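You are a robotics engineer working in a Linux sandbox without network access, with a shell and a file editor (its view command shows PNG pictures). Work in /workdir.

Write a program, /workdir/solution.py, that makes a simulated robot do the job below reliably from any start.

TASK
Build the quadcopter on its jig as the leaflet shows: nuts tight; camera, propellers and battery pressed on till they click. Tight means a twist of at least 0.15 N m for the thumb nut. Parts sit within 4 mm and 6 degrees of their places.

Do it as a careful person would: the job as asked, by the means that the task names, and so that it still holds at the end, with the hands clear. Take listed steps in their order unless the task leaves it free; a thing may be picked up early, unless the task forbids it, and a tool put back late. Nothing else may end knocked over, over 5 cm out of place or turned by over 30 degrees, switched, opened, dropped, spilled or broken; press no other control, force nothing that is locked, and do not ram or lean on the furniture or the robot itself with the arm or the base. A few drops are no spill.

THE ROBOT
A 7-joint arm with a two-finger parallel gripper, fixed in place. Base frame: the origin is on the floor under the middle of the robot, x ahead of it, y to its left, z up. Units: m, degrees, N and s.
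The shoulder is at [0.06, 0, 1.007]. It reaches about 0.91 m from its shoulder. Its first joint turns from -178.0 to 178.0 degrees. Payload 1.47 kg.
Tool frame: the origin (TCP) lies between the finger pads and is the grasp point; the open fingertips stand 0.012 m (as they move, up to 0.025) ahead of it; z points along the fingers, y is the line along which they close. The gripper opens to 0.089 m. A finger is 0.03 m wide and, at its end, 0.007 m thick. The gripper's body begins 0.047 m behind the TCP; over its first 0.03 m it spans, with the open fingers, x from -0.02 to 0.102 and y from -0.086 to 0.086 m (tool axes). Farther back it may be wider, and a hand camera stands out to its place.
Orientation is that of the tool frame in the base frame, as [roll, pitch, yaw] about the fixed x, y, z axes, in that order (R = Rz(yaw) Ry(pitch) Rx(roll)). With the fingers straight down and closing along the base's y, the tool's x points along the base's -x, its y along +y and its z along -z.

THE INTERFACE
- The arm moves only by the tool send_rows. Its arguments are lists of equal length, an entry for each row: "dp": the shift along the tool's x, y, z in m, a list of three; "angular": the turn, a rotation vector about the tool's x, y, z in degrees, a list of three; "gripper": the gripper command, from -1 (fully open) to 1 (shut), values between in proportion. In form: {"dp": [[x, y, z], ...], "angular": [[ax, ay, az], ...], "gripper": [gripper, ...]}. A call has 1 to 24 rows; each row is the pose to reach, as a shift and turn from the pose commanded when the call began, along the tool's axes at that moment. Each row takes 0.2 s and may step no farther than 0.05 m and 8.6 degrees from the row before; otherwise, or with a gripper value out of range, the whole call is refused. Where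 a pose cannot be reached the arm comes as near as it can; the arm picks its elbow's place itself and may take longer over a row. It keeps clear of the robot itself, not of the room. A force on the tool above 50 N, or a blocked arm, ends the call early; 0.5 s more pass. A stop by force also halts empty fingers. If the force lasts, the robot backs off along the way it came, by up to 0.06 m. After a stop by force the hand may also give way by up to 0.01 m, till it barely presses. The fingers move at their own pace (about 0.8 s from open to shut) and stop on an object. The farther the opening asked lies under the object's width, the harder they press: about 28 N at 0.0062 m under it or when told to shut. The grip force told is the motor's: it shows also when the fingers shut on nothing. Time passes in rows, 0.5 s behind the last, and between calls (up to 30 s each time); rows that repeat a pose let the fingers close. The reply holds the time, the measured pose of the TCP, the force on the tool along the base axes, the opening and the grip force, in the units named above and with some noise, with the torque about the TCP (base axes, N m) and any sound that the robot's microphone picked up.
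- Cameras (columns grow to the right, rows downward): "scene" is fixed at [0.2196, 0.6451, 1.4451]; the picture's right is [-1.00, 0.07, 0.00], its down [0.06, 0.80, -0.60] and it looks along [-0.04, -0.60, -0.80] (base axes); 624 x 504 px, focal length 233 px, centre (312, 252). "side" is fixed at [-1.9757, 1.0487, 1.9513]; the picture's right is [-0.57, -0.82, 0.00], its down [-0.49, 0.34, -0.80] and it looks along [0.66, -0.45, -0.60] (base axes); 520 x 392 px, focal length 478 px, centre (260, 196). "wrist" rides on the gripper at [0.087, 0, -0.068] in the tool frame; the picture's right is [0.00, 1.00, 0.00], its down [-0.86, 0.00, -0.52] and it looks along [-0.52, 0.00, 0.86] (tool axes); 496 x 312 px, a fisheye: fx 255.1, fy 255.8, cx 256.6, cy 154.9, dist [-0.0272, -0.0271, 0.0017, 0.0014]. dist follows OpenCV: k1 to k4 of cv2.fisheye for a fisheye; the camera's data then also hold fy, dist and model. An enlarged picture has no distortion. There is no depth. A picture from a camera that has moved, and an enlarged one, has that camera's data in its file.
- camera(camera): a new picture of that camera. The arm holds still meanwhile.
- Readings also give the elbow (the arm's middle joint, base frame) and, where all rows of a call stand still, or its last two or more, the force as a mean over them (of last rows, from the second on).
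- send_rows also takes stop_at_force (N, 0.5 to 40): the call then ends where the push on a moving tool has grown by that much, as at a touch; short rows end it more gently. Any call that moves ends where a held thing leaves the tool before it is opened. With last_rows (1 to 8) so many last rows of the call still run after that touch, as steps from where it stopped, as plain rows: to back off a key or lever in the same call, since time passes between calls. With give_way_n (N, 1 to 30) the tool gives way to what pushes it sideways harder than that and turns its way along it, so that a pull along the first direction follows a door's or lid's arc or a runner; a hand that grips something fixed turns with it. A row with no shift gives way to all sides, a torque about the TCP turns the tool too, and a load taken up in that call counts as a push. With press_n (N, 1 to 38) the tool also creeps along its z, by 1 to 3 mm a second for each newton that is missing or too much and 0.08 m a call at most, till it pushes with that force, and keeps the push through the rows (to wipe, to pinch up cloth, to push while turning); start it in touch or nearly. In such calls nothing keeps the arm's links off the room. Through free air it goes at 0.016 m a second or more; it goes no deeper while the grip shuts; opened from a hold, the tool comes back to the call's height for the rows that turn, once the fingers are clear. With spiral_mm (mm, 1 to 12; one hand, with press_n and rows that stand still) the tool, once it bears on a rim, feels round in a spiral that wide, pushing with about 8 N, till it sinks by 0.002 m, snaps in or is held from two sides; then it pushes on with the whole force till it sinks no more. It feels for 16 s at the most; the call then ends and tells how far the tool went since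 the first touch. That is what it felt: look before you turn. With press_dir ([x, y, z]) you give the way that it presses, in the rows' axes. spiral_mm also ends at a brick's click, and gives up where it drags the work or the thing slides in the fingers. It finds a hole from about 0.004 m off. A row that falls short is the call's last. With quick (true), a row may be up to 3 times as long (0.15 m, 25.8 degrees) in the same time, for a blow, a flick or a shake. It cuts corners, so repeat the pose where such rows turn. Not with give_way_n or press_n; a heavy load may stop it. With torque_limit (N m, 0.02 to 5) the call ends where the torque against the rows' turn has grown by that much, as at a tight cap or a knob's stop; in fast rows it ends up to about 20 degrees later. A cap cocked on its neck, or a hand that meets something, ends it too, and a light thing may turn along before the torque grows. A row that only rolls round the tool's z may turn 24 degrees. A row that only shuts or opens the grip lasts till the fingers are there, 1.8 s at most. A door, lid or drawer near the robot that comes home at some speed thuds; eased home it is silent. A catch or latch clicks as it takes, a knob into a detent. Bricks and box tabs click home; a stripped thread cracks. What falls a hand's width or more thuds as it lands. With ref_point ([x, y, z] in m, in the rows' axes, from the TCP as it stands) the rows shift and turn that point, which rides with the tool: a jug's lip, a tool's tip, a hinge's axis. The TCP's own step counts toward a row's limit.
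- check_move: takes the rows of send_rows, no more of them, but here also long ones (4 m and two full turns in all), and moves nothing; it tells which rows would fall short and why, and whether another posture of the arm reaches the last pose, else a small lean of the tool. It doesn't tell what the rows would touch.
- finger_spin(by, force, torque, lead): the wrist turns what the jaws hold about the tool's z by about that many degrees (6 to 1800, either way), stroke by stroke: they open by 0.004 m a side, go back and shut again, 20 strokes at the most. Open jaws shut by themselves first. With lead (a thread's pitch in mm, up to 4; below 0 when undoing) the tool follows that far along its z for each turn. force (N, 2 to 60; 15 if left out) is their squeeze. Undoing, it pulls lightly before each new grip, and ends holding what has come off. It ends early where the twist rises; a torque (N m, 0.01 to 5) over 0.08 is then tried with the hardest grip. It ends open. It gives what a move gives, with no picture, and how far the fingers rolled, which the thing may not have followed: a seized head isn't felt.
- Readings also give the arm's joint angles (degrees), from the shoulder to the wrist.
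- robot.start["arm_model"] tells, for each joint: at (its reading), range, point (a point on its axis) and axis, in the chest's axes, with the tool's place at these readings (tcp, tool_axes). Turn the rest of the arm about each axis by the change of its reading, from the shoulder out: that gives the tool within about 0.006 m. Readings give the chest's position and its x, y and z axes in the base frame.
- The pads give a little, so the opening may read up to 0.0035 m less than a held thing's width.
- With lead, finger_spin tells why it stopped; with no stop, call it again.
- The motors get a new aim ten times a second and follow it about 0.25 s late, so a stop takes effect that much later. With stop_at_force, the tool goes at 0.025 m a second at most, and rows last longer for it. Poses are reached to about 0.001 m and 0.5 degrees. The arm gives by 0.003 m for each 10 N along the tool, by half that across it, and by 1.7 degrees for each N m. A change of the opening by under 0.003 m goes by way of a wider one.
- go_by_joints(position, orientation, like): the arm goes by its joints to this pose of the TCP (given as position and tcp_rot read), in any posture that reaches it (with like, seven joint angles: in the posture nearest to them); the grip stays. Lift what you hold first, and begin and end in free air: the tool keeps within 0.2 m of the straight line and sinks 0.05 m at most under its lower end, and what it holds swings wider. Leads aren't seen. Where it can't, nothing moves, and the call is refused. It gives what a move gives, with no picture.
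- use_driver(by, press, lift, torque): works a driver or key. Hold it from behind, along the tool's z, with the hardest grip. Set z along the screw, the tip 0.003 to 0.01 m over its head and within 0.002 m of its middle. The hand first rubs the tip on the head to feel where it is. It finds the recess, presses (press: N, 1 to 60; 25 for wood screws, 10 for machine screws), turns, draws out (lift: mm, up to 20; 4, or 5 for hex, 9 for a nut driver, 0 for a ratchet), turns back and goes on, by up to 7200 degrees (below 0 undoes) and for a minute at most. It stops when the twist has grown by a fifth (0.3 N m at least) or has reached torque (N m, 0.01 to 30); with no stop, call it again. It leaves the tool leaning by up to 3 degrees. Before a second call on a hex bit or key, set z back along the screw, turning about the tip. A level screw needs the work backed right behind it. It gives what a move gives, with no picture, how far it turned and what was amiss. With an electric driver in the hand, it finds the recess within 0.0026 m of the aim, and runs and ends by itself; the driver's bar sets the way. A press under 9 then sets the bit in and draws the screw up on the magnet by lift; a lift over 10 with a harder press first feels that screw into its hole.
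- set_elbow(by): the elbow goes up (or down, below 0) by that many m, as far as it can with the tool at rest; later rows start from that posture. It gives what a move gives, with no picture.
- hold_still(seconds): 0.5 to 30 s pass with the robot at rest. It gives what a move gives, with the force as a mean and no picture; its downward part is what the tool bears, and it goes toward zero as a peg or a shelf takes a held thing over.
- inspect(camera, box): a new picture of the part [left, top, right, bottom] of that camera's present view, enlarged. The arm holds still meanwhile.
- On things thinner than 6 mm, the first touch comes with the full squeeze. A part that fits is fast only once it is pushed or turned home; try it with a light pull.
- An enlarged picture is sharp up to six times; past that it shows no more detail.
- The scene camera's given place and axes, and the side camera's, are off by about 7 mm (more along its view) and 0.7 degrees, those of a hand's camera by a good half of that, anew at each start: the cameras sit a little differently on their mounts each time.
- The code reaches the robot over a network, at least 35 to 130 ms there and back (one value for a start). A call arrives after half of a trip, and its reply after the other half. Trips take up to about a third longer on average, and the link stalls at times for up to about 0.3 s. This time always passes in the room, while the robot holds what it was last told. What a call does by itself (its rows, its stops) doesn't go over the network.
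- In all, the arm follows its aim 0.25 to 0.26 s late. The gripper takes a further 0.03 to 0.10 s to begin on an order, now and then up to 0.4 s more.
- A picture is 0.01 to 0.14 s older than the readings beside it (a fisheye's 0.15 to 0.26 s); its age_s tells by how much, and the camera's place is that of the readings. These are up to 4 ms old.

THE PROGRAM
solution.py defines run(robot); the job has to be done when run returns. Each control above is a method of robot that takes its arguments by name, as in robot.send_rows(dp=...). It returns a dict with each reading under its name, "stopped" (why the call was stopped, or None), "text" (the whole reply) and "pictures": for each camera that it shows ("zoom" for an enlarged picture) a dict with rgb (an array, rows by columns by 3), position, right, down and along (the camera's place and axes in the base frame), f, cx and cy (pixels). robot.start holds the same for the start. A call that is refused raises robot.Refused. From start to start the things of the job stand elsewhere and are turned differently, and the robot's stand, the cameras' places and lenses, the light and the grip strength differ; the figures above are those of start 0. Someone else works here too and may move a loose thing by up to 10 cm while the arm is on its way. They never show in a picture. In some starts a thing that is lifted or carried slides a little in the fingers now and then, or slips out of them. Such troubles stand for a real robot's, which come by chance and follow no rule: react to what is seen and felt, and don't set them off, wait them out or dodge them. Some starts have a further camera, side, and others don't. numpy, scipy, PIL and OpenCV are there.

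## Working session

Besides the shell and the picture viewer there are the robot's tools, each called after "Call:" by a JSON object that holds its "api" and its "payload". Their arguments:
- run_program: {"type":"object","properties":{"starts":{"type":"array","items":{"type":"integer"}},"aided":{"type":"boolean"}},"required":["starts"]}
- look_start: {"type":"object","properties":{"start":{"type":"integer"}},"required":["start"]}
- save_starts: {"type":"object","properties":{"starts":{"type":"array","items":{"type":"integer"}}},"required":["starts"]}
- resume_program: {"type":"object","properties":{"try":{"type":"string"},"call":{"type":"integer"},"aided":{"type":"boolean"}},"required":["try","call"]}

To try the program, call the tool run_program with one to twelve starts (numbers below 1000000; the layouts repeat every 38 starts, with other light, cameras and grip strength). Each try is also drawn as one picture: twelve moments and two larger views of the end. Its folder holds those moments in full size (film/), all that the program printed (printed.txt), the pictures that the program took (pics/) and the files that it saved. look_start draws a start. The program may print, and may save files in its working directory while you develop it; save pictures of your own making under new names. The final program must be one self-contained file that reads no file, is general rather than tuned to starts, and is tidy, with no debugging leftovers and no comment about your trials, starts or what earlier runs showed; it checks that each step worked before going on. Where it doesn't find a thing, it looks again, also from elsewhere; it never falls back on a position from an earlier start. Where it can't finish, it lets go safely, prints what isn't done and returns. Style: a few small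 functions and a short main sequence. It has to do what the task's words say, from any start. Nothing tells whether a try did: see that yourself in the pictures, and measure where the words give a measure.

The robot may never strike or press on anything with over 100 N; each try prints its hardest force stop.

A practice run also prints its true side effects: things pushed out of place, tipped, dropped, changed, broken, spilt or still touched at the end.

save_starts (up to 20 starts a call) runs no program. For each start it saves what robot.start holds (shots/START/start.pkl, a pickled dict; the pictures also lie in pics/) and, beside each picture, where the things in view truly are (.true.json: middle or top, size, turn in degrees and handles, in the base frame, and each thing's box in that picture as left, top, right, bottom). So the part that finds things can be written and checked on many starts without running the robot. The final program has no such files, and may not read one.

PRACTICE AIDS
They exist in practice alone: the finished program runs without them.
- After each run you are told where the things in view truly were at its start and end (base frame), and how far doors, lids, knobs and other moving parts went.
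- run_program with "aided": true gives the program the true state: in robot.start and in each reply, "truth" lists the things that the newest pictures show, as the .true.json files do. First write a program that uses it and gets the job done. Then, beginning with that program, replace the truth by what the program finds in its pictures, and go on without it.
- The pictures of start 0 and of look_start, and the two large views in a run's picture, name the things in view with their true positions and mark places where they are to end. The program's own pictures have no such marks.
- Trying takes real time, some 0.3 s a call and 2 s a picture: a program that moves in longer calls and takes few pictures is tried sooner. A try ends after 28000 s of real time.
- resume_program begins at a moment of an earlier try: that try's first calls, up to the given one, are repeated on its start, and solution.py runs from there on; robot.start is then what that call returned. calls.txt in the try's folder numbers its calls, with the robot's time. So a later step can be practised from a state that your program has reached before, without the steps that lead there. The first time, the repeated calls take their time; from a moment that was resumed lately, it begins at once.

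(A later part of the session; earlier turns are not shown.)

Call:
{"api": "run_program", "payload": {"starts": [76,77,78,79,80,89,90,91,92,102]}}

```text
start 76: the program ran to its end; ended at 1493 s after 903 calls; force stops 0; side effects: none; picture: runs/025_start76/film.png
truly, at the start (base frame, m): bottom plate middle [0.621, 0.249, 0.779], turned -45.0 degrees; red motor arm middle [0.331, 0.684, 0.758], turned -147.0 degrees; yellow motor arm middle [0.399, 0.577, 0.757], turned 122.0 degrees; yellow motor arm middle [0.073, 0.479, 0.764], turned 81.0 degrees; red motor arm middle [0.282, 0.272, 0.756], turned -110.0 degrees; spacer sleeve middle [0.447, 0.225, 0.76], turned 67.0 degrees; spacer sleeve middle [0.766, 0.074, 0.752], turned -107.0 degrees; clamp plate middle [0.682, 0.188, 0.766], turned -45.0 degrees; speed controller board middle [0.534, 0.165, 0.756], turned -45.0 degrees; flight controller board middle [0.581, 0.11, 0.756], turned -45.0 degrees; top plate middle [0.738, 0.132, 0.759], turned -45.0 degrees; red propeller middle [0.321, 0.235, 0.746], turned -10.0 degrees; yellow propeller middle [0.412, 0.635, 0.746], turned -125.0 degrees; yellow propeller middle [0.261, 0.579, 0.75], turned -46.0 degrees; red propeller middle [0.072, 0.448, 0.744], turned 142.0 degrees; thumb nut middle [0.403, 0.34, 0.754], turned 148.0 degrees
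truly, at the end (base frame, m): bottom plate middle [0.456, 0.321, 0.783], turned -45.0 degrees; red motor arm middle [0.526, 0.326, 0.776], turned -4.0 degrees; yellow motor arm middle [0.46, 0.391, 0.776], turned 95.0 degrees; yellow motor arm middle [0.467, 0.267, 0.776], turned -84.0 degrees; red motor arm middle [0.401, 0.332, 0.776], turned 176.0 degrees; clamp plate middle [0.463, 0.329, 0.778], turned -45.0 degrees; speed controller board middle [0.468, 0.334, 0.774], turned -45.0 degrees; flight controller board middle [0.463, 0.329, 0.782], turned -45.0 degrees; top plate middle [0.464, 0.329, 0.798], turned -45.0 degrees; red propeller middle [0.363, 0.335, 0.788], turned 176.0 degrees; yellow propeller middle [0.456, 0.429, 0.788], turned 94.0 degrees; yellow propeller middle [0.471, 0.229, 0.788], turned -85.0 degrees; red propeller middle [0.564, 0.323, 0.788], turned -4.0 degrees; thumb nut middle [0.494, 0.36, 0.803], turned -47.0 degrees; thumb nut middle [0.432, 0.298, 0.803], turned 165.0 degrees; nose camera middle [0.412, 0.278, 0.772], turned -45.0 degrees
169 the red motor arm slipped out of the fingers
405 the camera slid in the fingers

start 77: the program ran to its end; ended at 1553 s after 894 calls; force stops 0; side effects: none; picture: runs/025_start77/film.png
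truly, at the start (base frame, m): bottom plate middle [0.613, 0.29, 0.779], turned -46.0 degrees; red motor arm middle [0.355, 0.476, 0.762], turned 114.0 degrees; yellow motor arm middle [0.374, 0.57, 0.761], turned -60.0 degrees; yellow motor arm middle [0.249, 0.384, 0.752], turned -9.0 degrees; red motor arm middle [0.326, 0.672, 0.759], turned 23.0 degrees; spacer sleeve middle [0.363, 0.257, 0.752], turned 117.0 degrees; spacer sleeve middle [0.285, 0.309, 0.752], turned -104.0 degrees; clamp plate middle [0.532, 0.421, 0.755], turned 40.0 degrees; speed controller board middle [0.525, 0.207, 0.756], turned -46.0 degrees; flight controller board middle [0.571, 0.151, 0.756], turned -46.0 degrees; top plate middle [0.729, 0.171, 0.759], turned -46.0 degrees; red propeller middle [0.121, 0.635, 0.746], turned 141.0 degrees; yellow propeller middle [0.464, 0.45, 0.753], turned 140.0 degrees; yellow propeller middle [0.399, 0.452, 0.752], turned -38.0 degrees; red propeller middle [0.002, 0.506, 0.744], turned 136.0 degrees; thumb nut middle [0.351, 0.362, 0.754], turned -102.0 degrees
truly, at the end (base frame, m): bottom plate middle [0.42, 0.357, 0.783], turned -45.0 degrees; red motor arm middle [0.491, 0.361, 0.776], turned -5.0 degrees; yellow motor arm middle [0.425, 0.426, 0.776], turned 95.0 degrees; yellow motor arm middle [0.431, 0.302, 0.776], turned -85.0 degrees; red motor arm middle [0.366, 0.367, 0.776], turned 176.0 degrees; clamp plate middle [0.428, 0.364, 0.778], turned -45.0 degrees; speed controller board middle [0.432, 0.368, 0.774], turned -45.0 degrees; flight controller board middle [0.428, 0.364, 0.782], turned -45.0 degrees; top plate middle [0.428, 0.364, 0.798], turned -45.0 degrees; red propeller middle [0.328, 0.369, 0.788], turned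 177.0 degrees; yellow propeller middle [0.421, 0.465, 0.788], turned -85.0 degrees; yellow propeller middle [0.435, 0.264, 0.788], turned 95.0 degrees; red propeller middle [0.529, 0.357, 0.788], turned -5.0 degrees; thumb nut middle [0.397, 0.333, 0.803], turned 158.0 degrees; thumb nut middle [0.459, 0.395, 0.803], turned 28.0 degrees; nose camera middle [0.377, 0.313, 0.772], turned -45.0 degrees
198 the yellow propeller was not caught

start 78: the program ran to its end; ended at 1573 s after 926 calls; force stops 0; side effects: none; picture: runs/025_start78/film.png
truly, at the start (base frame, m): bottom plate middle [0.625, 0.362, 0.768], turned 50.0 degrees; red motor arm middle [0.237, 0.667, 0.76], turned -146.0 degrees; yellow motor arm middle [0.299, 0.576, 0.761], turned 140.0 degrees; yellow motor arm middle [0.329, 0.213, 0.755], turned -27.0 degrees; red motor arm middle [0.168, 0.506, 0.766], turned 173.0 degrees; spacer sleeve middle [0.231, 0.289, 0.752], turned 40.0 degrees; spacer sleeve middle [0.627, 0.124, 0.758], turned 12.0 degrees; clamp plate middle [0.673, 0.246, 0.761], turned 139.0 degrees; speed controller board middle [0.532, 0.171, 0.756], turned -45.0 degrees; flight controller board middle [0.578, 0.115, 0.756], turned -45.0 degrees; top plate middle [0.736, 0.136, 0.759], turned -45.0 degrees; red propeller middle [0.447, 0.491, 0.746], turned -166.0 degrees; yellow propeller middle [0.336, 0.356, 0.746], turned 19.0 degrees; yellow propeller middle [0.157, 0.482, 0.751], turned 40.0 degrees; red propeller middle [0.344, 0.703, 0.744], turned -52.0 degrees; thumb nut middle [0.465, 0.275, 0.754], turned 57.0 degrees
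truly, at the end (base frame, m): bottom plate middle [0.455, 0.322, 0.783], turned -45.0 degrees; red motor arm middle [0.526, 0.327, 0.776], turned -4.0 degrees; yellow motor arm middle [0.46, 0.392, 0.776], turned 95.0 degrees; yellow motor arm middle [0.466, 0.267, 0.776], turned -86.0 degrees; red motor arm middle [0.401, 0.332, 0.776], turned 176.0 degrees; clamp plate middle [0.463, 0.329, 0.778], turned 135.0 degrees; speed controller board middle [0.468, 0.334, 0.774], turned -45.0 degrees; flight controller board middle [0.463, 0.329, 0.782], turned -45.0 degrees; top plate middle [0.463, 0.329, 0.798], turned -45.0 degrees; red propeller middle [0.363, 0.334, 0.788], turned -3.0 degrees; yellow propeller middle [0.457, 0.43, 0.788], turned 94.0 degrees; yellow propeller middle [0.469, 0.229, 0.788], turned 94.0 degrees; red propeller middle [0.564, 0.324, 0.788], turned -4.0 degrees; thumb nut middle [0.494, 0.361, 0.803], turned 177.0 degrees; thumb nut middle [0.432, 0.298, 0.803], turned 174.0 degrees; nose camera middle [0.412, 0.278, 0.772], turned -45.0 degrees
150 the yellow motor arm has moved
257 the yellow motor arm slipped out of the fingers

start 79: the program ran to its end; ended at 850 s after 501 calls; force stops 0; side effects: none; picture: runs/025_start79/film.png
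truly, at the start (base frame, m): bottom plate middle [0.534, 0.281, 0.776], turned 147.0 degrees; red motor arm middle [0.189, 0.249, 0.755], turned 149.0 degrees; yellow motor arm middle [0.3, 0.455, 0.766], turned -164.0 degrees; yellow motor arm middle [0.233, 0.689, 0.758], turned 169.0 degrees; red motor arm middle [0.184, 0.484, 0.761], turned -120.0 degrees; spacer sleeve middle [0.578, 0.059, 0.758], turned -6.0 degrees; spacer sleeve middle [0.598, 0.197, 0.758], turned -82.0 degrees; clamp plate middle [0.709, 0.247, 0.751], turned 47.0 degrees; speed controller board middle [0.464, 0.165, 0.756], turned -45.0 degrees; flight controller board middle [0.51, 0.11, 0.756], turned -45.0 degrees; top plate middle [0.668, 0.132, 0.759], turned -45.0 degrees; red propeller middle [0.478, 0.453, 0.744], turned 143.0 degrees; yellow propeller middle [0.227, 0.665, 0.748], turned -36.0 degrees; yellow propeller middle [0.102, 0.593, 0.75], turned -105.0 degrees; red propeller middle [0.274, 0.43, 0.751], turned -66.0 degrees; thumb nut middle [0.342, 0.144, 0.746], turned 39.0 degrees
truly, at the end (base frame, m): bottom plate middle [0.34, 0.575, 0.769], turned -152.0 degrees; red motor arm middle [0.189, 0.249, 0.755], turned 149.0 degrees; yellow motor arm middle [0.304, 0.465, 0.764], turned -173.0 degrees; yellow motor arm middle [0.257, 0.545, 0.761], turned 121.0 degrees; red motor arm middle [0.187, 0.487, 0.761], turned -119.0 degrees; spacer sleeve middle [0.578, 0.059, 0.758], turned -6.0 degrees; spacer sleeve middle [0.598, 0.197, 0.758], turned -82.0 degrees; clamp plate middle [0.709, 0.247, 0.751], turned 47.0 degrees; speed controller board middle [0.464, 0.165, 0.756], turned -45.0 degrees; flight controller board middle [0.51, 0.11, 0.756], turned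 -45.0 degrees; top plate middle [0.668, 0.132, 0.759], turned -45.0 degrees; red propeller middle [0.478, 0.453, 0.744], turned 143.0 degrees; yellow propeller middle [0.227, 0.664, 0.745], turned -44.0 degrees; yellow propeller middle [0.097, 0.597, 0.746], turned -108.0 degrees; red propeller middle [0.276, 0.434, 0.752], turned -67.0 degrees; thumb nut middle [0.342, 0.144, 0.746], turned 39.0 degrees
112 the bottom plate does not go into its seat
169 the bottom plate does not go into its seat
225 the bottom plate does not go into its seat
285 the bottom plate does not go into its seat
342 the bottom plate does not go into its seat
425 the bottom plate does not go into its seat
484 the bottom plate does not go into its seat
KeyboardInterrupt
                                                            ^^^^^^^^^^^^^^^^^^^^^^^
KeyboardInterrupt

start 80: the program ran to its end; ended at 1452 s after 853 calls; force stops 0; side effects: none; picture: runs/025_start80/film.png
truly, at the start (base frame, m): bottom plate middle [0.603, -0.261, 0.769], turned 4.0 degrees; red motor arm middle [0.275, 0.172, 0.758], turned 96.0 degrees; yellow motor arm middle [0.46, -0.033, 0.763], turned -83.0 degrees; yellow motor arm middle [0.452, 0.196, 0.761], turned -47.0 degrees; red motor arm middle [0.565, 0.06, 0.76], turned -83.0 degrees; spacer sleeve middle [0.539, -0.328, 0.758], turned -173.0 degrees; spacer sleeve middle [0.272, -0.098, 0.752], turned 112.0 degrees; clamp plate middle [0.598, -0.413, 0.76], turned 101.0 degrees; speed controller board middle [0.402, -0.312, 0.756], turned -91.0 degrees; flight controller board middle [0.395, -0.383, 0.756], turned -91.0 degrees; top plate middle [0.521, -0.481, 0.759], turned -91.0 degrees; red propeller middle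 [0.315, -0.16, 0.744], turned -101.0 degrees; yellow propeller middle [0.692, 0.178, 0.744], turned 67.0 degrees; yellow propeller middle [0.42, -0.217, 0.752], turned -43.0 degrees; red propeller middle [0.524, 0.204, 0.75], turned -85.0 degrees; thumb nut middle [0.419, -0.521, 0.752], turned -109.0 degrees
truly, at the end (base frame, m): bottom plate middle [0.449, -0.145, 0.783], turned -90.0 degrees; red motor arm middle [0.502, -0.191, 0.776], turned -50.0 degrees; yellow motor arm middle [0.418, -0.191, 0.776], turned -131.0 degrees; yellow motor arm middle [0.502, -0.098, 0.776], turned 50.0 degrees; red motor arm middle [0.418, -0.099, 0.776], turned 131.0 degrees; clamp plate middle [0.46, -0.145, 0.778], turned 90.0 degrees; speed controller board middle [0.466, -0.145, 0.774], turned -90.0 degrees; flight controller board middle [0.46, -0.145, 0.782], turned -90.0 degrees; top plate middle [0.46, -0.145, 0.798], turned -90.0 degrees; red propeller middle [0.393, -0.07, 0.788], turned -48.0 degrees; yellow propeller middle [0.526, -0.069, 0.788], turned -131.0 degrees; yellow propeller middle [0.393, -0.219, 0.788], turned -131.0 degrees; red propeller middle [0.526, -0.221, 0.788], turned 130.0 degrees; thumb nut middle [0.504, -0.145, 0.803], turned -148.0 degrees; thumb nut middle [0.416, -0.145, 0.803], turned 155.0 degrees; nose camera middle [0.388, -0.145, 0.773], turned -90.0 degrees
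447 the top plate slid in the fingers
497 the thumb nut slipped out of the fingers
806 the battery slipped out of the fingers
818 the battery has moved

start 89: the program ran to its end; ended at 1349 s after 816 calls; force stops 0; side effects: none; picture: runs/025_start89/film.png
truly, at the start (base frame, m): bottom plate middle [0.661, 0.167, 0.779], turned 128.0 degrees; red motor arm middle [0.316, 0.495, 0.766], turned 64.0 degrees; yellow motor arm middle [0.171, 0.459, 0.762], turned -176.0 degrees; yellow motor arm middle [0.375, 0.396, 0.766], turned 76.0 degrees; red motor arm middle [0.283, 0.568, 0.755], turned 36.0 degrees; spacer sleeve middle [0.454, -0.028, 0.752], turned 102.0 degrees; spacer sleeve middle [0.531, 0.212, 0.76], turned 8.0 degrees; clamp plate middle [0.727, 0.092, 0.766], turned -49.0 degrees; speed controller board middle [0.57, 0.059, 0.756], turned -45.0 degrees; flight controller board middle [0.616, 0.004, 0.756], turned -45.0 degrees; top plate middle [0.774, 0.025, 0.759], turned -45.0 degrees; red propeller middle [0.503, 0.431, 0.744], turned -44.0 degrees; yellow propeller middle [0.129, 0.32, 0.744], turned -14.0 degrees; yellow propeller middle [0.325, 0.169, 0.744], turned 37.0 degrees; red propeller middle [0.445, 0.511, 0.745], turned -118.0 degrees; thumb nut middle [0.531, 0.016, 0.752], turned 163.0 degrees
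truly, at the end (base frame, m): bottom plate middle [0.491, 0.215, 0.783], turned -45.0 degrees; red motor arm middle [0.436, 0.226, 0.776], turned 176.0 degrees; yellow motor arm middle [0.501, 0.161, 0.776], turned -86.0 degrees; yellow motor arm middle [0.495, 0.286, 0.776], turned 96.0 degrees; red motor arm middle [0.561, 0.22, 0.776], turned -5.0 degrees; clamp plate middle [0.498, 0.223, 0.778], turned 135.0 degrees; speed controller board middle [0.503, 0.228, 0.774], turned -45.0 degrees; flight controller board middle [0.498, 0.223, 0.782], turned -45.0 degrees; top plate middle [0.499, 0.223, 0.798], turned -45.0 degrees; red propeller middle [0.599, 0.217, 0.788], turned -5.0 degrees; yellow propeller middle [0.504, 0.123, 0.788], turned 94.0 degrees; yellow propeller middle [0.491, 0.324, 0.788], turned -85.0 degrees; red propeller middle [0.398, 0.228, 0.788], turned -3.0 degrees; thumb nut middle [0.53, 0.254, 0.803], turned 54.0 degrees; thumb nut middle [0.468, 0.192, 0.803], turned 136.0 degrees; nose camera middle [0.448, 0.172, 0.772], turned -45.0 degrees

start 90: the program ran to its end; ended at 1566 s after 930 calls; force stops 0; side effects: none; picture: runs/025_start90/film.png
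truly, at the start (base frame, m): bottom plate middle [0.543, -0.205, 0.779], turned -78.0 degrees; red motor arm middle [0.498, 0.164, 0.761], turned -75.0 degrees; yellow motor arm middle [0.609, -0.028, 0.755], turned -75.0 degrees; yellow motor arm middle [0.383, 0.273, 0.761], turned -129.0 degrees; red motor arm middle [0.568, 0.367, 0.76], turned 42.0 degrees; spacer sleeve middle [0.256, -0.347, 0.752], turned -152.0 degrees; spacer sleeve middle [0.405, -0.079, 0.76], turned -101.0 degrees; clamp plate middle [0.515, -0.299, 0.766], turned -90.0 degrees; speed controller board middle [0.395, -0.211, 0.756], turned -90.0 degrees; flight controller board middle [0.388, -0.283, 0.756], turned -90.0 degrees; top plate middle [0.515, -0.379, 0.759], turned -90.0 degrees; red propeller middle [0.586, -0.069, 0.745], turned 137.0 degrees; yellow propeller middle [0.439, 0.07, 0.744], turned 10.0 degrees; yellow propeller middle [0.375, -0.009, 0.752], turned 17.0 degrees; red propeller middle [0.607, 0.126, 0.744], turned -117.0 degrees; thumb nut middle [0.461, -0.085, 0.754], turned -43.0 degrees
truly, at the end (base frame, m): bottom plate middle [0.449, -0.045, 0.783], turned -90.0 degrees; red motor arm middle [0.502, -0.091, 0.776], turned -49.0 degrees; yellow motor arm middle [0.418, -0.091, 0.776], turned -131.0 degrees; yellow motor arm middle [0.501, 0.002, 0.776], turned 51.0 degrees; red motor arm middle [0.418, 0.001, 0.776], turned 131.0 degrees; clamp plate middle [0.46, -0.045, 0.778], turned -90.0 degrees; speed controller board middle [0.466, -0.045, 0.774], turned -90.0 degrees; flight controller board middle [0.46, -0.045, 0.782], turned -90.0 degrees; top plate middle [0.46, -0.046, 0.798], turned -90.0 degrees; red propeller middle [0.393,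 0.029, 0.788], turned 131.0 degrees; yellow propeller middle [0.525, 0.031, 0.788], turned -131.0 degrees; yellow propeller middle [0.5, 0.131, 0.75], turned 0.0 degrees; red propeller middle [0.528, -0.12, 0.788], turned -48.0 degrees; thumb nut middle [0.504, -0.045, 0.803], turned -122.0 degrees; thumb nut middle [0.416, -0.045, 0.803], turned -109.0 degrees; nose camera middle [0.388, -0.045, 0.772], turned -90.0 degrees
299 the arm did not get to its goal: out of reach
300 the arm did not get to its goal: out of reach
301 the arm did not get to its goal: out of reach
302 the arm did not get to its goal: out of reach
303 the arm did not get to its goal: out of reach
304 the arm did not get to its goal: out of reach
305 the arm did not get to its goal: out of reach
757 the yellow propeller has moved
865 the arm did not get to its goal: out of reach
887 the arm did not get to its goal: out of reach
900 the arm did not get to its goal: out of reach
905 the arm did not get to its goal: out of reach
910 the arm did not get to its goal: out of reach
915 the arm did not get to its goal: out of reach
920 the arm did not get to its goal: out of reach
925 the arm did not get to its goal: out of reach
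930 the arm did not get to its goal: out of reach
063, in print
    if D.n>D.limit: raise KeyboardInterrupt
                    ^^^^^^^^^^^^^^^^^^^^^^^
KeyboardInterrupt

start 91: the program ran to its end; ended at 1397 s after 811 calls; force stops 0; side effects: none; picture: runs/025_start91/film.png
truly, at the start (base frame, m): bottom plate middle [0.475, 0.415, 0.769], turned 47.0 degrees; red motor arm middle [0.103, 0.457, 0.763], turned 175.0 degrees; yellow motor arm middle [0.497, 0.211, 0.763], turned -99.0 degrees; yellow motor arm middle [0.35, 0.505, 0.761], turned 155.0 degrees; red motor arm middle [0.299, 0.339, 0.768], turned 87.0 degrees; spacer sleeve middle [0.324, 0.16, 0.752], turned 14.0 degrees; spacer sleeve middle [0.613, 0.305, 0.752], turned -81.0 degrees; clamp plate middle [0.61, -0.074, 0.763], turned 29.0 degrees; speed controller board middle [0.534, 0.094, 0.756], turned -45.0 degrees; flight controller board middle [0.581, 0.039, 0.756], turned -45.0 degrees; top plate middle [0.738, 0.061, 0.759], turned -45.0 degrees; red propeller middle [0.158, 0.465, 0.751], turned 40.0 degrees; yellow propeller middle [0.287, 0.644, 0.744], turned -49.0 degrees; yellow propeller middle [0.371, 0.437, 0.75], turned -43.0 degrees; red propeller middle [0.372, 0.584, 0.744], turned 61.0 degrees; thumb nut middle [0.658, 0.252, 0.752], turned -168.0 degrees
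truly, at the end (base frame, m): bottom plate middle [0.455, 0.25, 0.783], turned -45.0 degrees; red motor arm middle [0.401, 0.26, 0.776], turned 176.0 degrees; yellow motor arm middle [0.466, 0.195, 0.776], turned -86.0 degrees; yellow motor arm middle [0.46, 0.32, 0.776], turned 95.0 degrees; red motor arm middle [0.525, 0.255, 0.776], turned -4.0 degrees; clamp plate middle [0.463, 0.257, 0.778], turned -45.0 degrees; speed controller board middle [0.468, 0.262, 0.774], turned -45.0 degrees; flight controller board middle [0.463, 0.257, 0.782], turned -45.0 degrees; top plate middle [0.463, 0.257, 0.798], turned 135.0 degrees; red propeller middle [0.564, 0.252, 0.788], turned 176.0 degrees; yellow propeller middle [0.456, 0.358, 0.788], turned -85.0 degrees; yellow propeller middle [0.469, 0.157, 0.788], turned -86.0 degrees; red propeller middle [0.363, 0.263, 0.788], turned -3.0 degrees; thumb nut middle [0.494, 0.289, 0.803], turned -132.0 degrees; thumb nut middle [0.432, 0.226, 0.803], turned 67.0 degrees; nose camera middle [0.412, 0.206, 0.772], turned -45.0 degrees
746 the yellow propeller slipped out of the fingers

start 92: the program ran to its end; ended at 1605 s after 925 calls; force stops 0; side effects: none; picture: runs/025_start92/film.png
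truly, at the start (base frame, m): bottom plate middle [0.581, 0.424, 0.775], turned -176.0 degrees; red motor arm middle [0.406, 0.644, 0.755], turned -74.0 degrees; yellow motor arm middle [0.322, 0.261, 0.755], turned -57.0 degrees; yellow motor arm middle [0.247, 0.766, 0.762], turned 27.0 degrees; red motor arm middle [0.265, 0.532, 0.768], turned 56.0 degrees; spacer sleeve middle [0.28, 0.355, 0.752], turned 86.0 degrees; spacer sleeve middle [0.508, 0.357, 0.752], turned 45.0 degrees; clamp plate middle [0.646, 0.294, 0.766], turned -45.0 degrees; speed controller board middle [0.499, 0.271, 0.756], turned -45.0 degrees; flight controller board middle [0.545, 0.216, 0.756], turned -45.0 degrees; top plate middle [0.703, 0.238, 0.759], turned -45.0 degrees; red propeller middle [0.288, 0.59, 0.75], turned -48.0 degrees; yellow propeller middle [0.054, 0.566, 0.745], turned -74.0 degrees; yellow propeller middle [0.302, 0.748, 0.745], turned 159.0 degrees; red propeller middle [0.322, 0.479, 0.747], turned -145.0 degrees; thumb nut middle [0.588, 0.117, 0.752], turned -50.0 degrees
truly, at the end (base frame, m): bottom plate middle [0.42, 0.427, 0.783], turned -45.0 degrees; red motor arm middle [0.49, 0.432, 0.776], turned -4.0 degrees; yellow motor arm middle [0.424, 0.498, 0.776], turned 96.0 degrees; yellow motor arm middle [0.432, 0.373, 0.776], turned -84.0 degrees; red motor arm middle [0.366, 0.438, 0.776], turned 176.0 degrees; clamp plate middle [0.428, 0.435, 0.778], turned -45.0 degrees; speed controller board middle [0.432, 0.44, 0.774], turned -45.0 degrees; flight controller board middle [0.428, 0.435, 0.782], turned -45.0 degrees; top plate middle [0.428, 0.435, 0.798], turned -45.0 degrees; red propeller middle [0.328, 0.441, 0.788], turned -4.0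 degrees; yellow propeller middle [0.42, 0.536, 0.788], turned -85.0 degrees; yellow propeller middle [0.435, 0.335, 0.788], turned 95.0 degrees; red propeller middle [0.528, 0.429, 0.788], turned -4.0 degrees; thumb nut middle [0.459, 0.466, 0.803], turned 112.0 degrees; thumb nut middle [0.397, 0.404, 0.803], turned 15.0 degrees; nose camera middle [0.377, 0.384, 0.772], turned -45.0 degrees
110 the fingers met something at the bottom plate
732 the fingers cannot get at the yellow propeller

start 102: the program ran to its end; ended at 1558 s after 914 calls; force stops 0; side effects: none; picture: runs/025_start102/film.png
truly, at the start (base frame, m): bottom plate middle [0.481, 0.481, 0.77], turned 75.0 degrees; red motor arm middle [0.349, 0.649, 0.755], turned 150.0 degrees; yellow motor arm middle [0.26, 0.529, 0.765], turned 71.0 degrees; yellow motor arm middle [0.204, 0.626, 0.761], turned 29.0 degrees; red motor arm middle [0.281, 0.342, 0.76], turned -58.0 degrees; spacer sleeve middle [0.336, 0.192, 0.752], turned -47.0 degrees; spacer sleeve middle [0.413, 0.079, 0.752], turned 11.0 degrees; clamp plate middle [0.633, 0.292, 0.766], turned 123.0 degrees; speed controller board middle [0.466, 0.253, 0.756], turned -45.0 degrees; flight controller board middle [0.512, 0.198, 0.756], turned -45.0 degrees; top plate middle [0.67, 0.219, 0.759], turned -45.0 degrees; red propeller middle [0.155, 0.705, 0.75], turned -64.0 degrees; yellow propeller middle [0.016, 0.519, 0.746], turned 9.0 degrees; yellow propeller middle [0.37, 0.795, 0.744], turned -51.0 degrees; red propeller middle [0.097, 0.394, 0.744], turned 131.0 degrees; thumb nut middle [0.532, 0.12, 0.752], turned -73.0 degrees
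truly, at the end (base frame, m): bottom plate middle [0.385, 0.392, 0.783], turned -45.0 degrees; red motor arm middle [0.33, 0.403, 0.776], turned 176.0 degrees; yellow motor arm middle [0.395, 0.338, 0.776], turned -86.0 degrees; yellow motor arm middle [0.389, 0.462, 0.776], turned 94.0 degrees; red motor arm middle [0.455, 0.397, 0.776], turned -5.0 degrees; clamp plate middle [0.393, 0.4, 0.778], turned 135.0 degrees; speed controller board middle [0.397, 0.405, 0.774], turned -45.0 degrees; flight controller board middle [0.392, 0.4, 0.782], turned -45.0 degrees; top plate middle [0.392, 0.4, 0.798], turned -45.0 degrees; red propeller middle [0.493, 0.393, 0.788], turned 176.0 degrees; yellow propeller middle [0.398, 0.3, 0.788], turned 94.0 degrees; yellow propeller middle [0.386, 0.5, 0.788], turned 94.0 degrees; red propeller middle [0.292, 0.405, 0.788], turned 176.0 degrees; thumb nut middle [0.361, 0.369, 0.803], turned -176.0 degrees; thumb nut middle [0.424, 0.431, 0.803], turned -146.0 degrees; nose camera middle [0.341, 0.349, 0.772], turned -45.0 degrees
168 the red motor arm has moved
232 the yellow motor arm slipped out of the fingers
521 the thumb nut slipped out of the fingers
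```

```bash
cd /workdir && sed -n '/calibrated/,$p' runs/025_start79/out.txt | grep -v "  \. \|found" | head -60 | cut -c1-190; grep -n "" runs/025_start79/out.txt | sed -n '/pick bottom/,/does not go/p' | head -50 | cut -c1-170
```

```text
  27   43.7 calibrated [-7.1  -0.52  0.86] [ 0.2  0.3 -0.2] [392.49 328.82 748.18] [  -0.    -0.  -135.1]
  63   96.6 ==== CLEAR ['bottom plate fit0.94 at[-67. 133.  28.] t18 '] missing []
  63   96.6 ==== STEP 0 bottom plate real 206 cpu 30 mem 390
  67  127.3 find bottom plate fit0.95 at[-67. 134.  28.] t18  [30, 31]
  67  127.3 pick bottom plate w5 m0.69 drop0.0 pitch0 roll0 tip[44.  0. 20.] to [-0.  0. 10.]
  69  133.2 confirm True 32 [0.   0.07 0.06] [-0.1  0.  -0. ]
  72  138.4    left -0.1
  77  147.6 held 33 0.28  | 0.86 d[-0.2  0.2 -0.1] r[ 0.  -0.1 -0.1] | 0.87 d[-0.3  0.2 -0. ] r[ 0.1 -0.1 -0.1] 
  82  153.6    left 6.6
  84  158.1 rub (1.6,) [-0.6 -0.9 -0.4]
  85  159.0    left 5.9
  88  165.7 rub (np.float64(2.3),) [ 0.  -1.  -0.3]
  89  167.6    left 5.2
  91  171.9 rub (np.float64(3.0),) [-0.7 -1.2  0. ]
  92  173.5    left 5.8
  92  173.5 lowered False 4.3
  94  175.2 held 34 1.15  | 0.64 d[ 0.2 -0.1  0.2] r[0.4 1.1 1.9] | 0.86 d[-1.1  0.2  0.1] r[0.4 6.3 1.3] 
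  99  181.2    left 6.6
 102  187.8 rub (1.6,) [-0.9 -0.6 -0.3]
 103  189.3    left 5.5
 106  192.7 rub (np.float64(2.3),) [ 0.7  0.5 -0.1]
 107  194.2    left 5.4
 109  198.9 rub (np.float64(3.0),) [1.  1.4 0. ]
 110  200.6    left 5.9
 110  200.6 lowered False 4.4
 112  202.3 held 35 1.14  | 0.69 d[ 0.2 -0.1  0.2] r[-0.6  2.1 -1. ] | 0.83 d[-1.1  0.4 -0.1] r[ 0.1  6.5 -2. ] 
 112  202.3 !! the bottom plate does not go into its seat
 114  205.9 held 36 0.10  | 0.79 d[-0.  -0.1 -0.1] r[-0.1  0.2 -0.3] | 0.80 d[-0.   0.1  0.5] r[-0.4  0.2 -0.3] 
 115  208.7    left 4.2
 118  212.1 parked bottom plate fit0.95 at[-100. -248.   22.] t0 
 118  212.1 frame []
 123  219.2 find bottom plate fit0.93 at[-100. -246.   23.] t0  [37, 38]
 123  219.2 pick bottom plate w58 m1.09 drop0.0 pitch0 roll0 tip[11.   0.  -0.9] to [-0.  0. 10.]
 125  222.9 confirm True 39 [-0.   -0.04 -0.08] [-0.1  0.2  0. ]
 128  228.1    left 0.1
 132  234.2 held 40 0.25  | 0.78 d[0.1 0.1 0.2] r[0.1 0.1 0.2] | 0.79 d[-0.2  0.1  0.4] r[0.1 0.  0.2] 
 137  239.6    left 13.0
 140  246.2 rub (1.6,) [-1.  -0.5 -0.1]
 141  247.6    left 12.4
 144  254.3 rub (np.float64(2.3),) [ 0.  -0.8  0. ]
 145  255.6    left 12.4
 148  262.1 rub (np.float64(3.0),) [0.6 0.4 0.1]
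 149  263.6    left 12.5
 149  263.6 lowered False 11.3
 151  264.8 held 41 0.08  | 0.78 d[-0.1  0.   0. ] r[ 0.   0.1 -0. ] | 0.78 d[-0.2  0.   0.1] r[ 0.   0.1 -0. ] 
 155  269.7    left 12.6
 158  276.3 rub (1.6,) [ 0.2 -0.6  0.4]
 159  277.7    left 12.5
 162  284.3 rub (np.float64(2.3),) [-0.1  0.6 -0.3]
 163  285.7    left 12.2
 166  292.3 rub (np.float64(3.0),) [-0.1 -0.8  0.1]
 167  293.8    left 12.5
 167  293.8 lowered False 11.1
 169  295.0 held 42 0.03  | 0.81 d[0. 0. 0.] r[ 0.   0.1 -0. ] | 0.80 d[-0.   0.   0.1] r[ 0.   0.1 -0. ] 
 169  295.0 !! the bottom plate does not go into its seat
 171  298.4 held 43 0.03  | 0.78 d[ 0.  0. -0.] r[-0. -0. -0.] | 0.76 d[-0.4  0.  -0. ] r[ 0.1  0.1 -0. ] 
 172  301.3    left 3.7
 175  304.7 parked bottom plate fit0.93 at[-112. -248.   22.] t0 
 175  304.7 frame []
 180  311.4 find bottom plate fit0.91 at[-114. -248.   22.] t4  [44, 45]
61:  67  127.3 pick bottom plate w5 m0.69 drop0.0 pitch0 roll0 tip[44.  0. 20.] to [-0.  0. 10.]
62:  68  133.2   . send_rows 12 {} z824.7 j41,29,-2,103,-23,48,148 F [0.8, -0.7, 0.4] M [-0.01, -0.02, 0.03] o12.8 g0  
63:  69  133.2 confirm True 32 [0.   0.07 0.06] [-0.1  0.  -0. ]
64:  70  134.6   . send_rows 3 {'stop_at_force': 5} z815.3 j40,30,-2,103,-23,47,148 F [-0.1, -0.4, 0.5] M [0.02, -0.01, 0.0] o12.8 g0  
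65:  71  135.8   . send_rows 3 {'stop_at_force': 5} z806.8 j40,31,-2,103,-23,46,148 F [-0.1, 0.3, -0.8] M [-0.01, 0.03, 0.05] o12.8 g0  
66:  72  138.4   . send_rows 10 {'stop_at_force': 3} z792.5 j40,33,-3,103,-24,44,148 F [-0.2, 0.6, -0.7] M [0.0, -0.02, 0.02] o12.8 g0  
67:  72  138.4    left -0.1
68:  73  139.8   . send_rows 2 {} z792.6 j40,33,-3,103,-23,44,148 F [0.3, -0.1, 0.2] M [0.04, 0.0, 0.01] o4.8 g27  
69:  74  141.0   . send_rows 3 {} z804.7 j39,32,-1,103,-24,46,148 F [-0.1, -0.8, -1.8] M [0.05, -0.01, 0.0] o4.8 g26  
70:  75  146.0   . send_rows 22 {} z824.4 j14,7,29,135,-8,39,-13 F [-0.3, 0.5, -0.4] M [-0.03, 0.04, -0.01] o4.8 g26  
71:  76  147.6   . send_rows 5 {} z813.5 j14,7,31,138,-7,36,-26 F [0.2, 0.1, 0.6] M [-0.03, 0.0, -0.01] o4.8 g26  
72:  77  147.6 held 33 0.28  | 0.86 d[-0.2  0.2 -0.1] r[ 0.  -0.1 -0.1] | 0.87 d[-0.3  0.2 -0. ] r[ 0.1 -0.1 -0.1] 
73:  78  149.0   . send_rows 2 {'stop_at_force': 4} z813.6 j14,7,31,138,-7,36,-26 F [-0.1, 0.0, -0.5] M [0.0, 0.01, -0.01] o4.8 g26  
74:  79  149.8   . send_rows 1 {'stop_at_force': 4} z812.8 j14,7,31,138,-6,36,-25 F [-0.1, 1.0, -0.6] M [0.04, -0.04, 0.0] o4.8 g26  
75:  80  150.6   . send_rows 1 {'stop_at_force': 4} z810.9 j14,8,31,138,-7,35,-25 F [0.7, -0.4, 1.4] M [0.08, 0.0, -0.02] o4.8 g26  
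76:  81  151.4   . send_rows 1 {'stop_at_force': 4} z809.2 j13,8,31,138,-6,35,-26 F [0.5, -1.1, 0.8] M [0.05, -0.02, 0.0] o4.8 g26  
77:  82  153.6   . send_rows 16 {'stop_at_force': 3} z806.2 j14,8,31,138,-7,35,-26 F [0.5, -0.2, 0.2] M [-0.03, 0.0, 0.01] o4.8 g27 STOP row 8: touch 
78:  82  153.6    left 6.6
79:  83  154.4   . send_rows 1 {} z805.9 j14,8,31,138,-7,35,-26 F [0.5, -1.3, 2.1] M [0.02, -0.01, 0.04] o4.8 g26  
80:  84  158.1   . send_rows 22 {'stop_at_force': 5} z805.8 j13,8,31,138,-7,35,-26 F [0.1, -0.4, 1.6] M [0.05, -0.02, 0.0] o4.8 g26 STOP row 15: touch 
81:  84  158.1 rub (1.6,) [-0.6 -0.9 -0.4]
82:  85  159.0   . send_rows 10 {'stop_at_force': 3} z805.9 j13,8,31,138,-7,35,-26 F [0.4, -0.5, 0.8] M [0.04, 0.02, 0.04] o4.8 g26 STOP row 2: touch 
83:  85  159.0    left 5.9
84:  86  159.8   . send_rows 1 {} z805.9 j13,9,31,138,-7,35,-26 F [-1.4, 0.0, 2.6] M [0.04, 0.09, 0.0] o4.8 g26  
85:  87  164.9   . send_rows 22 {'stop_at_force': 5} z805.5 j14,8,30,138,-7,34,-26 F [-0.2, 0.5, 4.0] M [0.02, 0.02, -0.01] o4.8 g27 STOP row 22: touch 
86:  88  165.7   . send_rows 1 {} z805.6 j14,8,30,138,-7,34,-26 F [-0.7, 0.4, 1.6] M [0.06, 0.03, -0.01] o4.8 g26  
87:  88  165.7 rub (np.float64(2.3),) [ 0.  -1.  -0.3]
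88:  89  167.6   . send_rows 10 {'stop_at_force': 3} z805.7 j14,8,30,138,-7,34,-26 F [0.2, 0.5, 0.0] M [0.05, 0.02, -0.04] o4.8 g27 STOP row 6: touch 
89:  89  167.6    left 5.2
90:  90  168.3   . send_rows 1 {} z805.7 j14,9,30,138,-7,35,-26 F [-1.9, -0.6, 3.9] M [-0.02, 0.08, -0.03] o4.8 g26  
91:  91  171.9   . send_rows 22 {'stop_at_force': 5} z805.7 j13,8,30,138,-6,34,-27 F [-0.7, -0.1, 1.1] M [0.04, 0.0, 0.03] o4.8 g27 STOP row 15: touch 
92:  91  171.9 rub (np.float64(3.0),) [-0.7 -1.2  0. ]
93:  92  173.5   . send_rows 10 {'stop_at_force': 3} z805.8 j13,8,30,138,-7,34,-27 F [0.0, 0.2, 1.1] M [0.02, 0.01, 0.0] o4.8 g27 STOP row 5: touch 
94:  92  173.5    left 5.8
95:  92  173.5 lowered False 4.3
96:  93  175.2   . send_rows 6 {} z813.1 j13,7,31,138,-5,36,-28 F [0.1, 0.3, -1.2] M [0.01, -0.01, 0.0] o4.8 g26  
97:  94  175.2 held 34 1.15  | 0.64 d[ 0.2 -0.1  0.2] r[0.4 1.1 1.9] | 0.86 d[-1.1  0.2  0.1] r[0.4 6.3 1.3] 
98:  95  176.7   . send_rows 2 {'stop_at_force': 4} z813.4 j16,11,30,132,-12,44,-20 F [0.7, 0.4, -1.5] M [-0.05, 0.02, 0.02] o4.8 g26  
99:  96  177.4   . send_rows 1 {'stop_at_force': 4} z812.5 j16,11,30,132,-13,44,-20 F [0.2, -0.5, 0.0] M [0.03, 0.01, 0.01] o4.8 g27  
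100:  97  178.2   . send_rows 1 {'stop_at_force': 4} z810.8 j16,11,30,133,-13,43,-20 F [0.2, 0.1, 0.5] M [0.06, -0.03, 0.02] o4.8 g26  
101:  98  179.0   . send_rows 1 {'stop_at_force': 4} z809.2 j16,11,30,133,-14,43,-20 F [-0.5, 0.1, 1.3] M [0.11, -0.01, 0.01] o4.8 g27  
102:  99  181.2   . send_rows 16 {'stop_at_force': 3} z806.0 j16,12,30,133,-14,42,-20 F [-0.3, -0.8, 0.4] M [0.02, -0.03, 0.03] o4.8 g26 STOP row 8: touch 
103:  99  181.2    left 6.6
104: 100  182.0   . send_rows 1 {} z805.8 j16,12,30,133,-14,43,-19 F [1.0, -0.3, 1.4] M [0.02, -0.02, 0.02] o4.8 g27  
105: 101  187.0   . send_rows 22 {'stop_at_force': 5} z805.6 j16,12,30,133,-14,43,-20 F [0.3, -0.3, 3.4] M [-0.06, -0.05, 0.01] o4.8 g26  
106: 102  187.8   . send_rows 1 {} z805.7 j16,12,30,133,-14,42,-20 F [1.2, -0.5, 1.1] M [0.06, -0.01, 0.0] o4.8 g26  
107: 102  187.8 rub (1.6,) [-0.9 -0.6 -0.3]
108: 103  189.3   . send_rows 10 {'stop_at_force': 3} z805.8 j16,12,30,133,-14,43,-20 F [0.2, -1.0, 1.1] M [0.02, -0.03, 0.01] o4.8 g26 STOP row 5: touch 
109: 103  189.3    left 5.5
110: 104  190.1   . send_rows 1 {} z805.7 j16,12,30,133,-14,43,-20 F [-0.3, -0.9, 2.7] M [-0.02, 0.01, 0.01] o4.8 g26  
```

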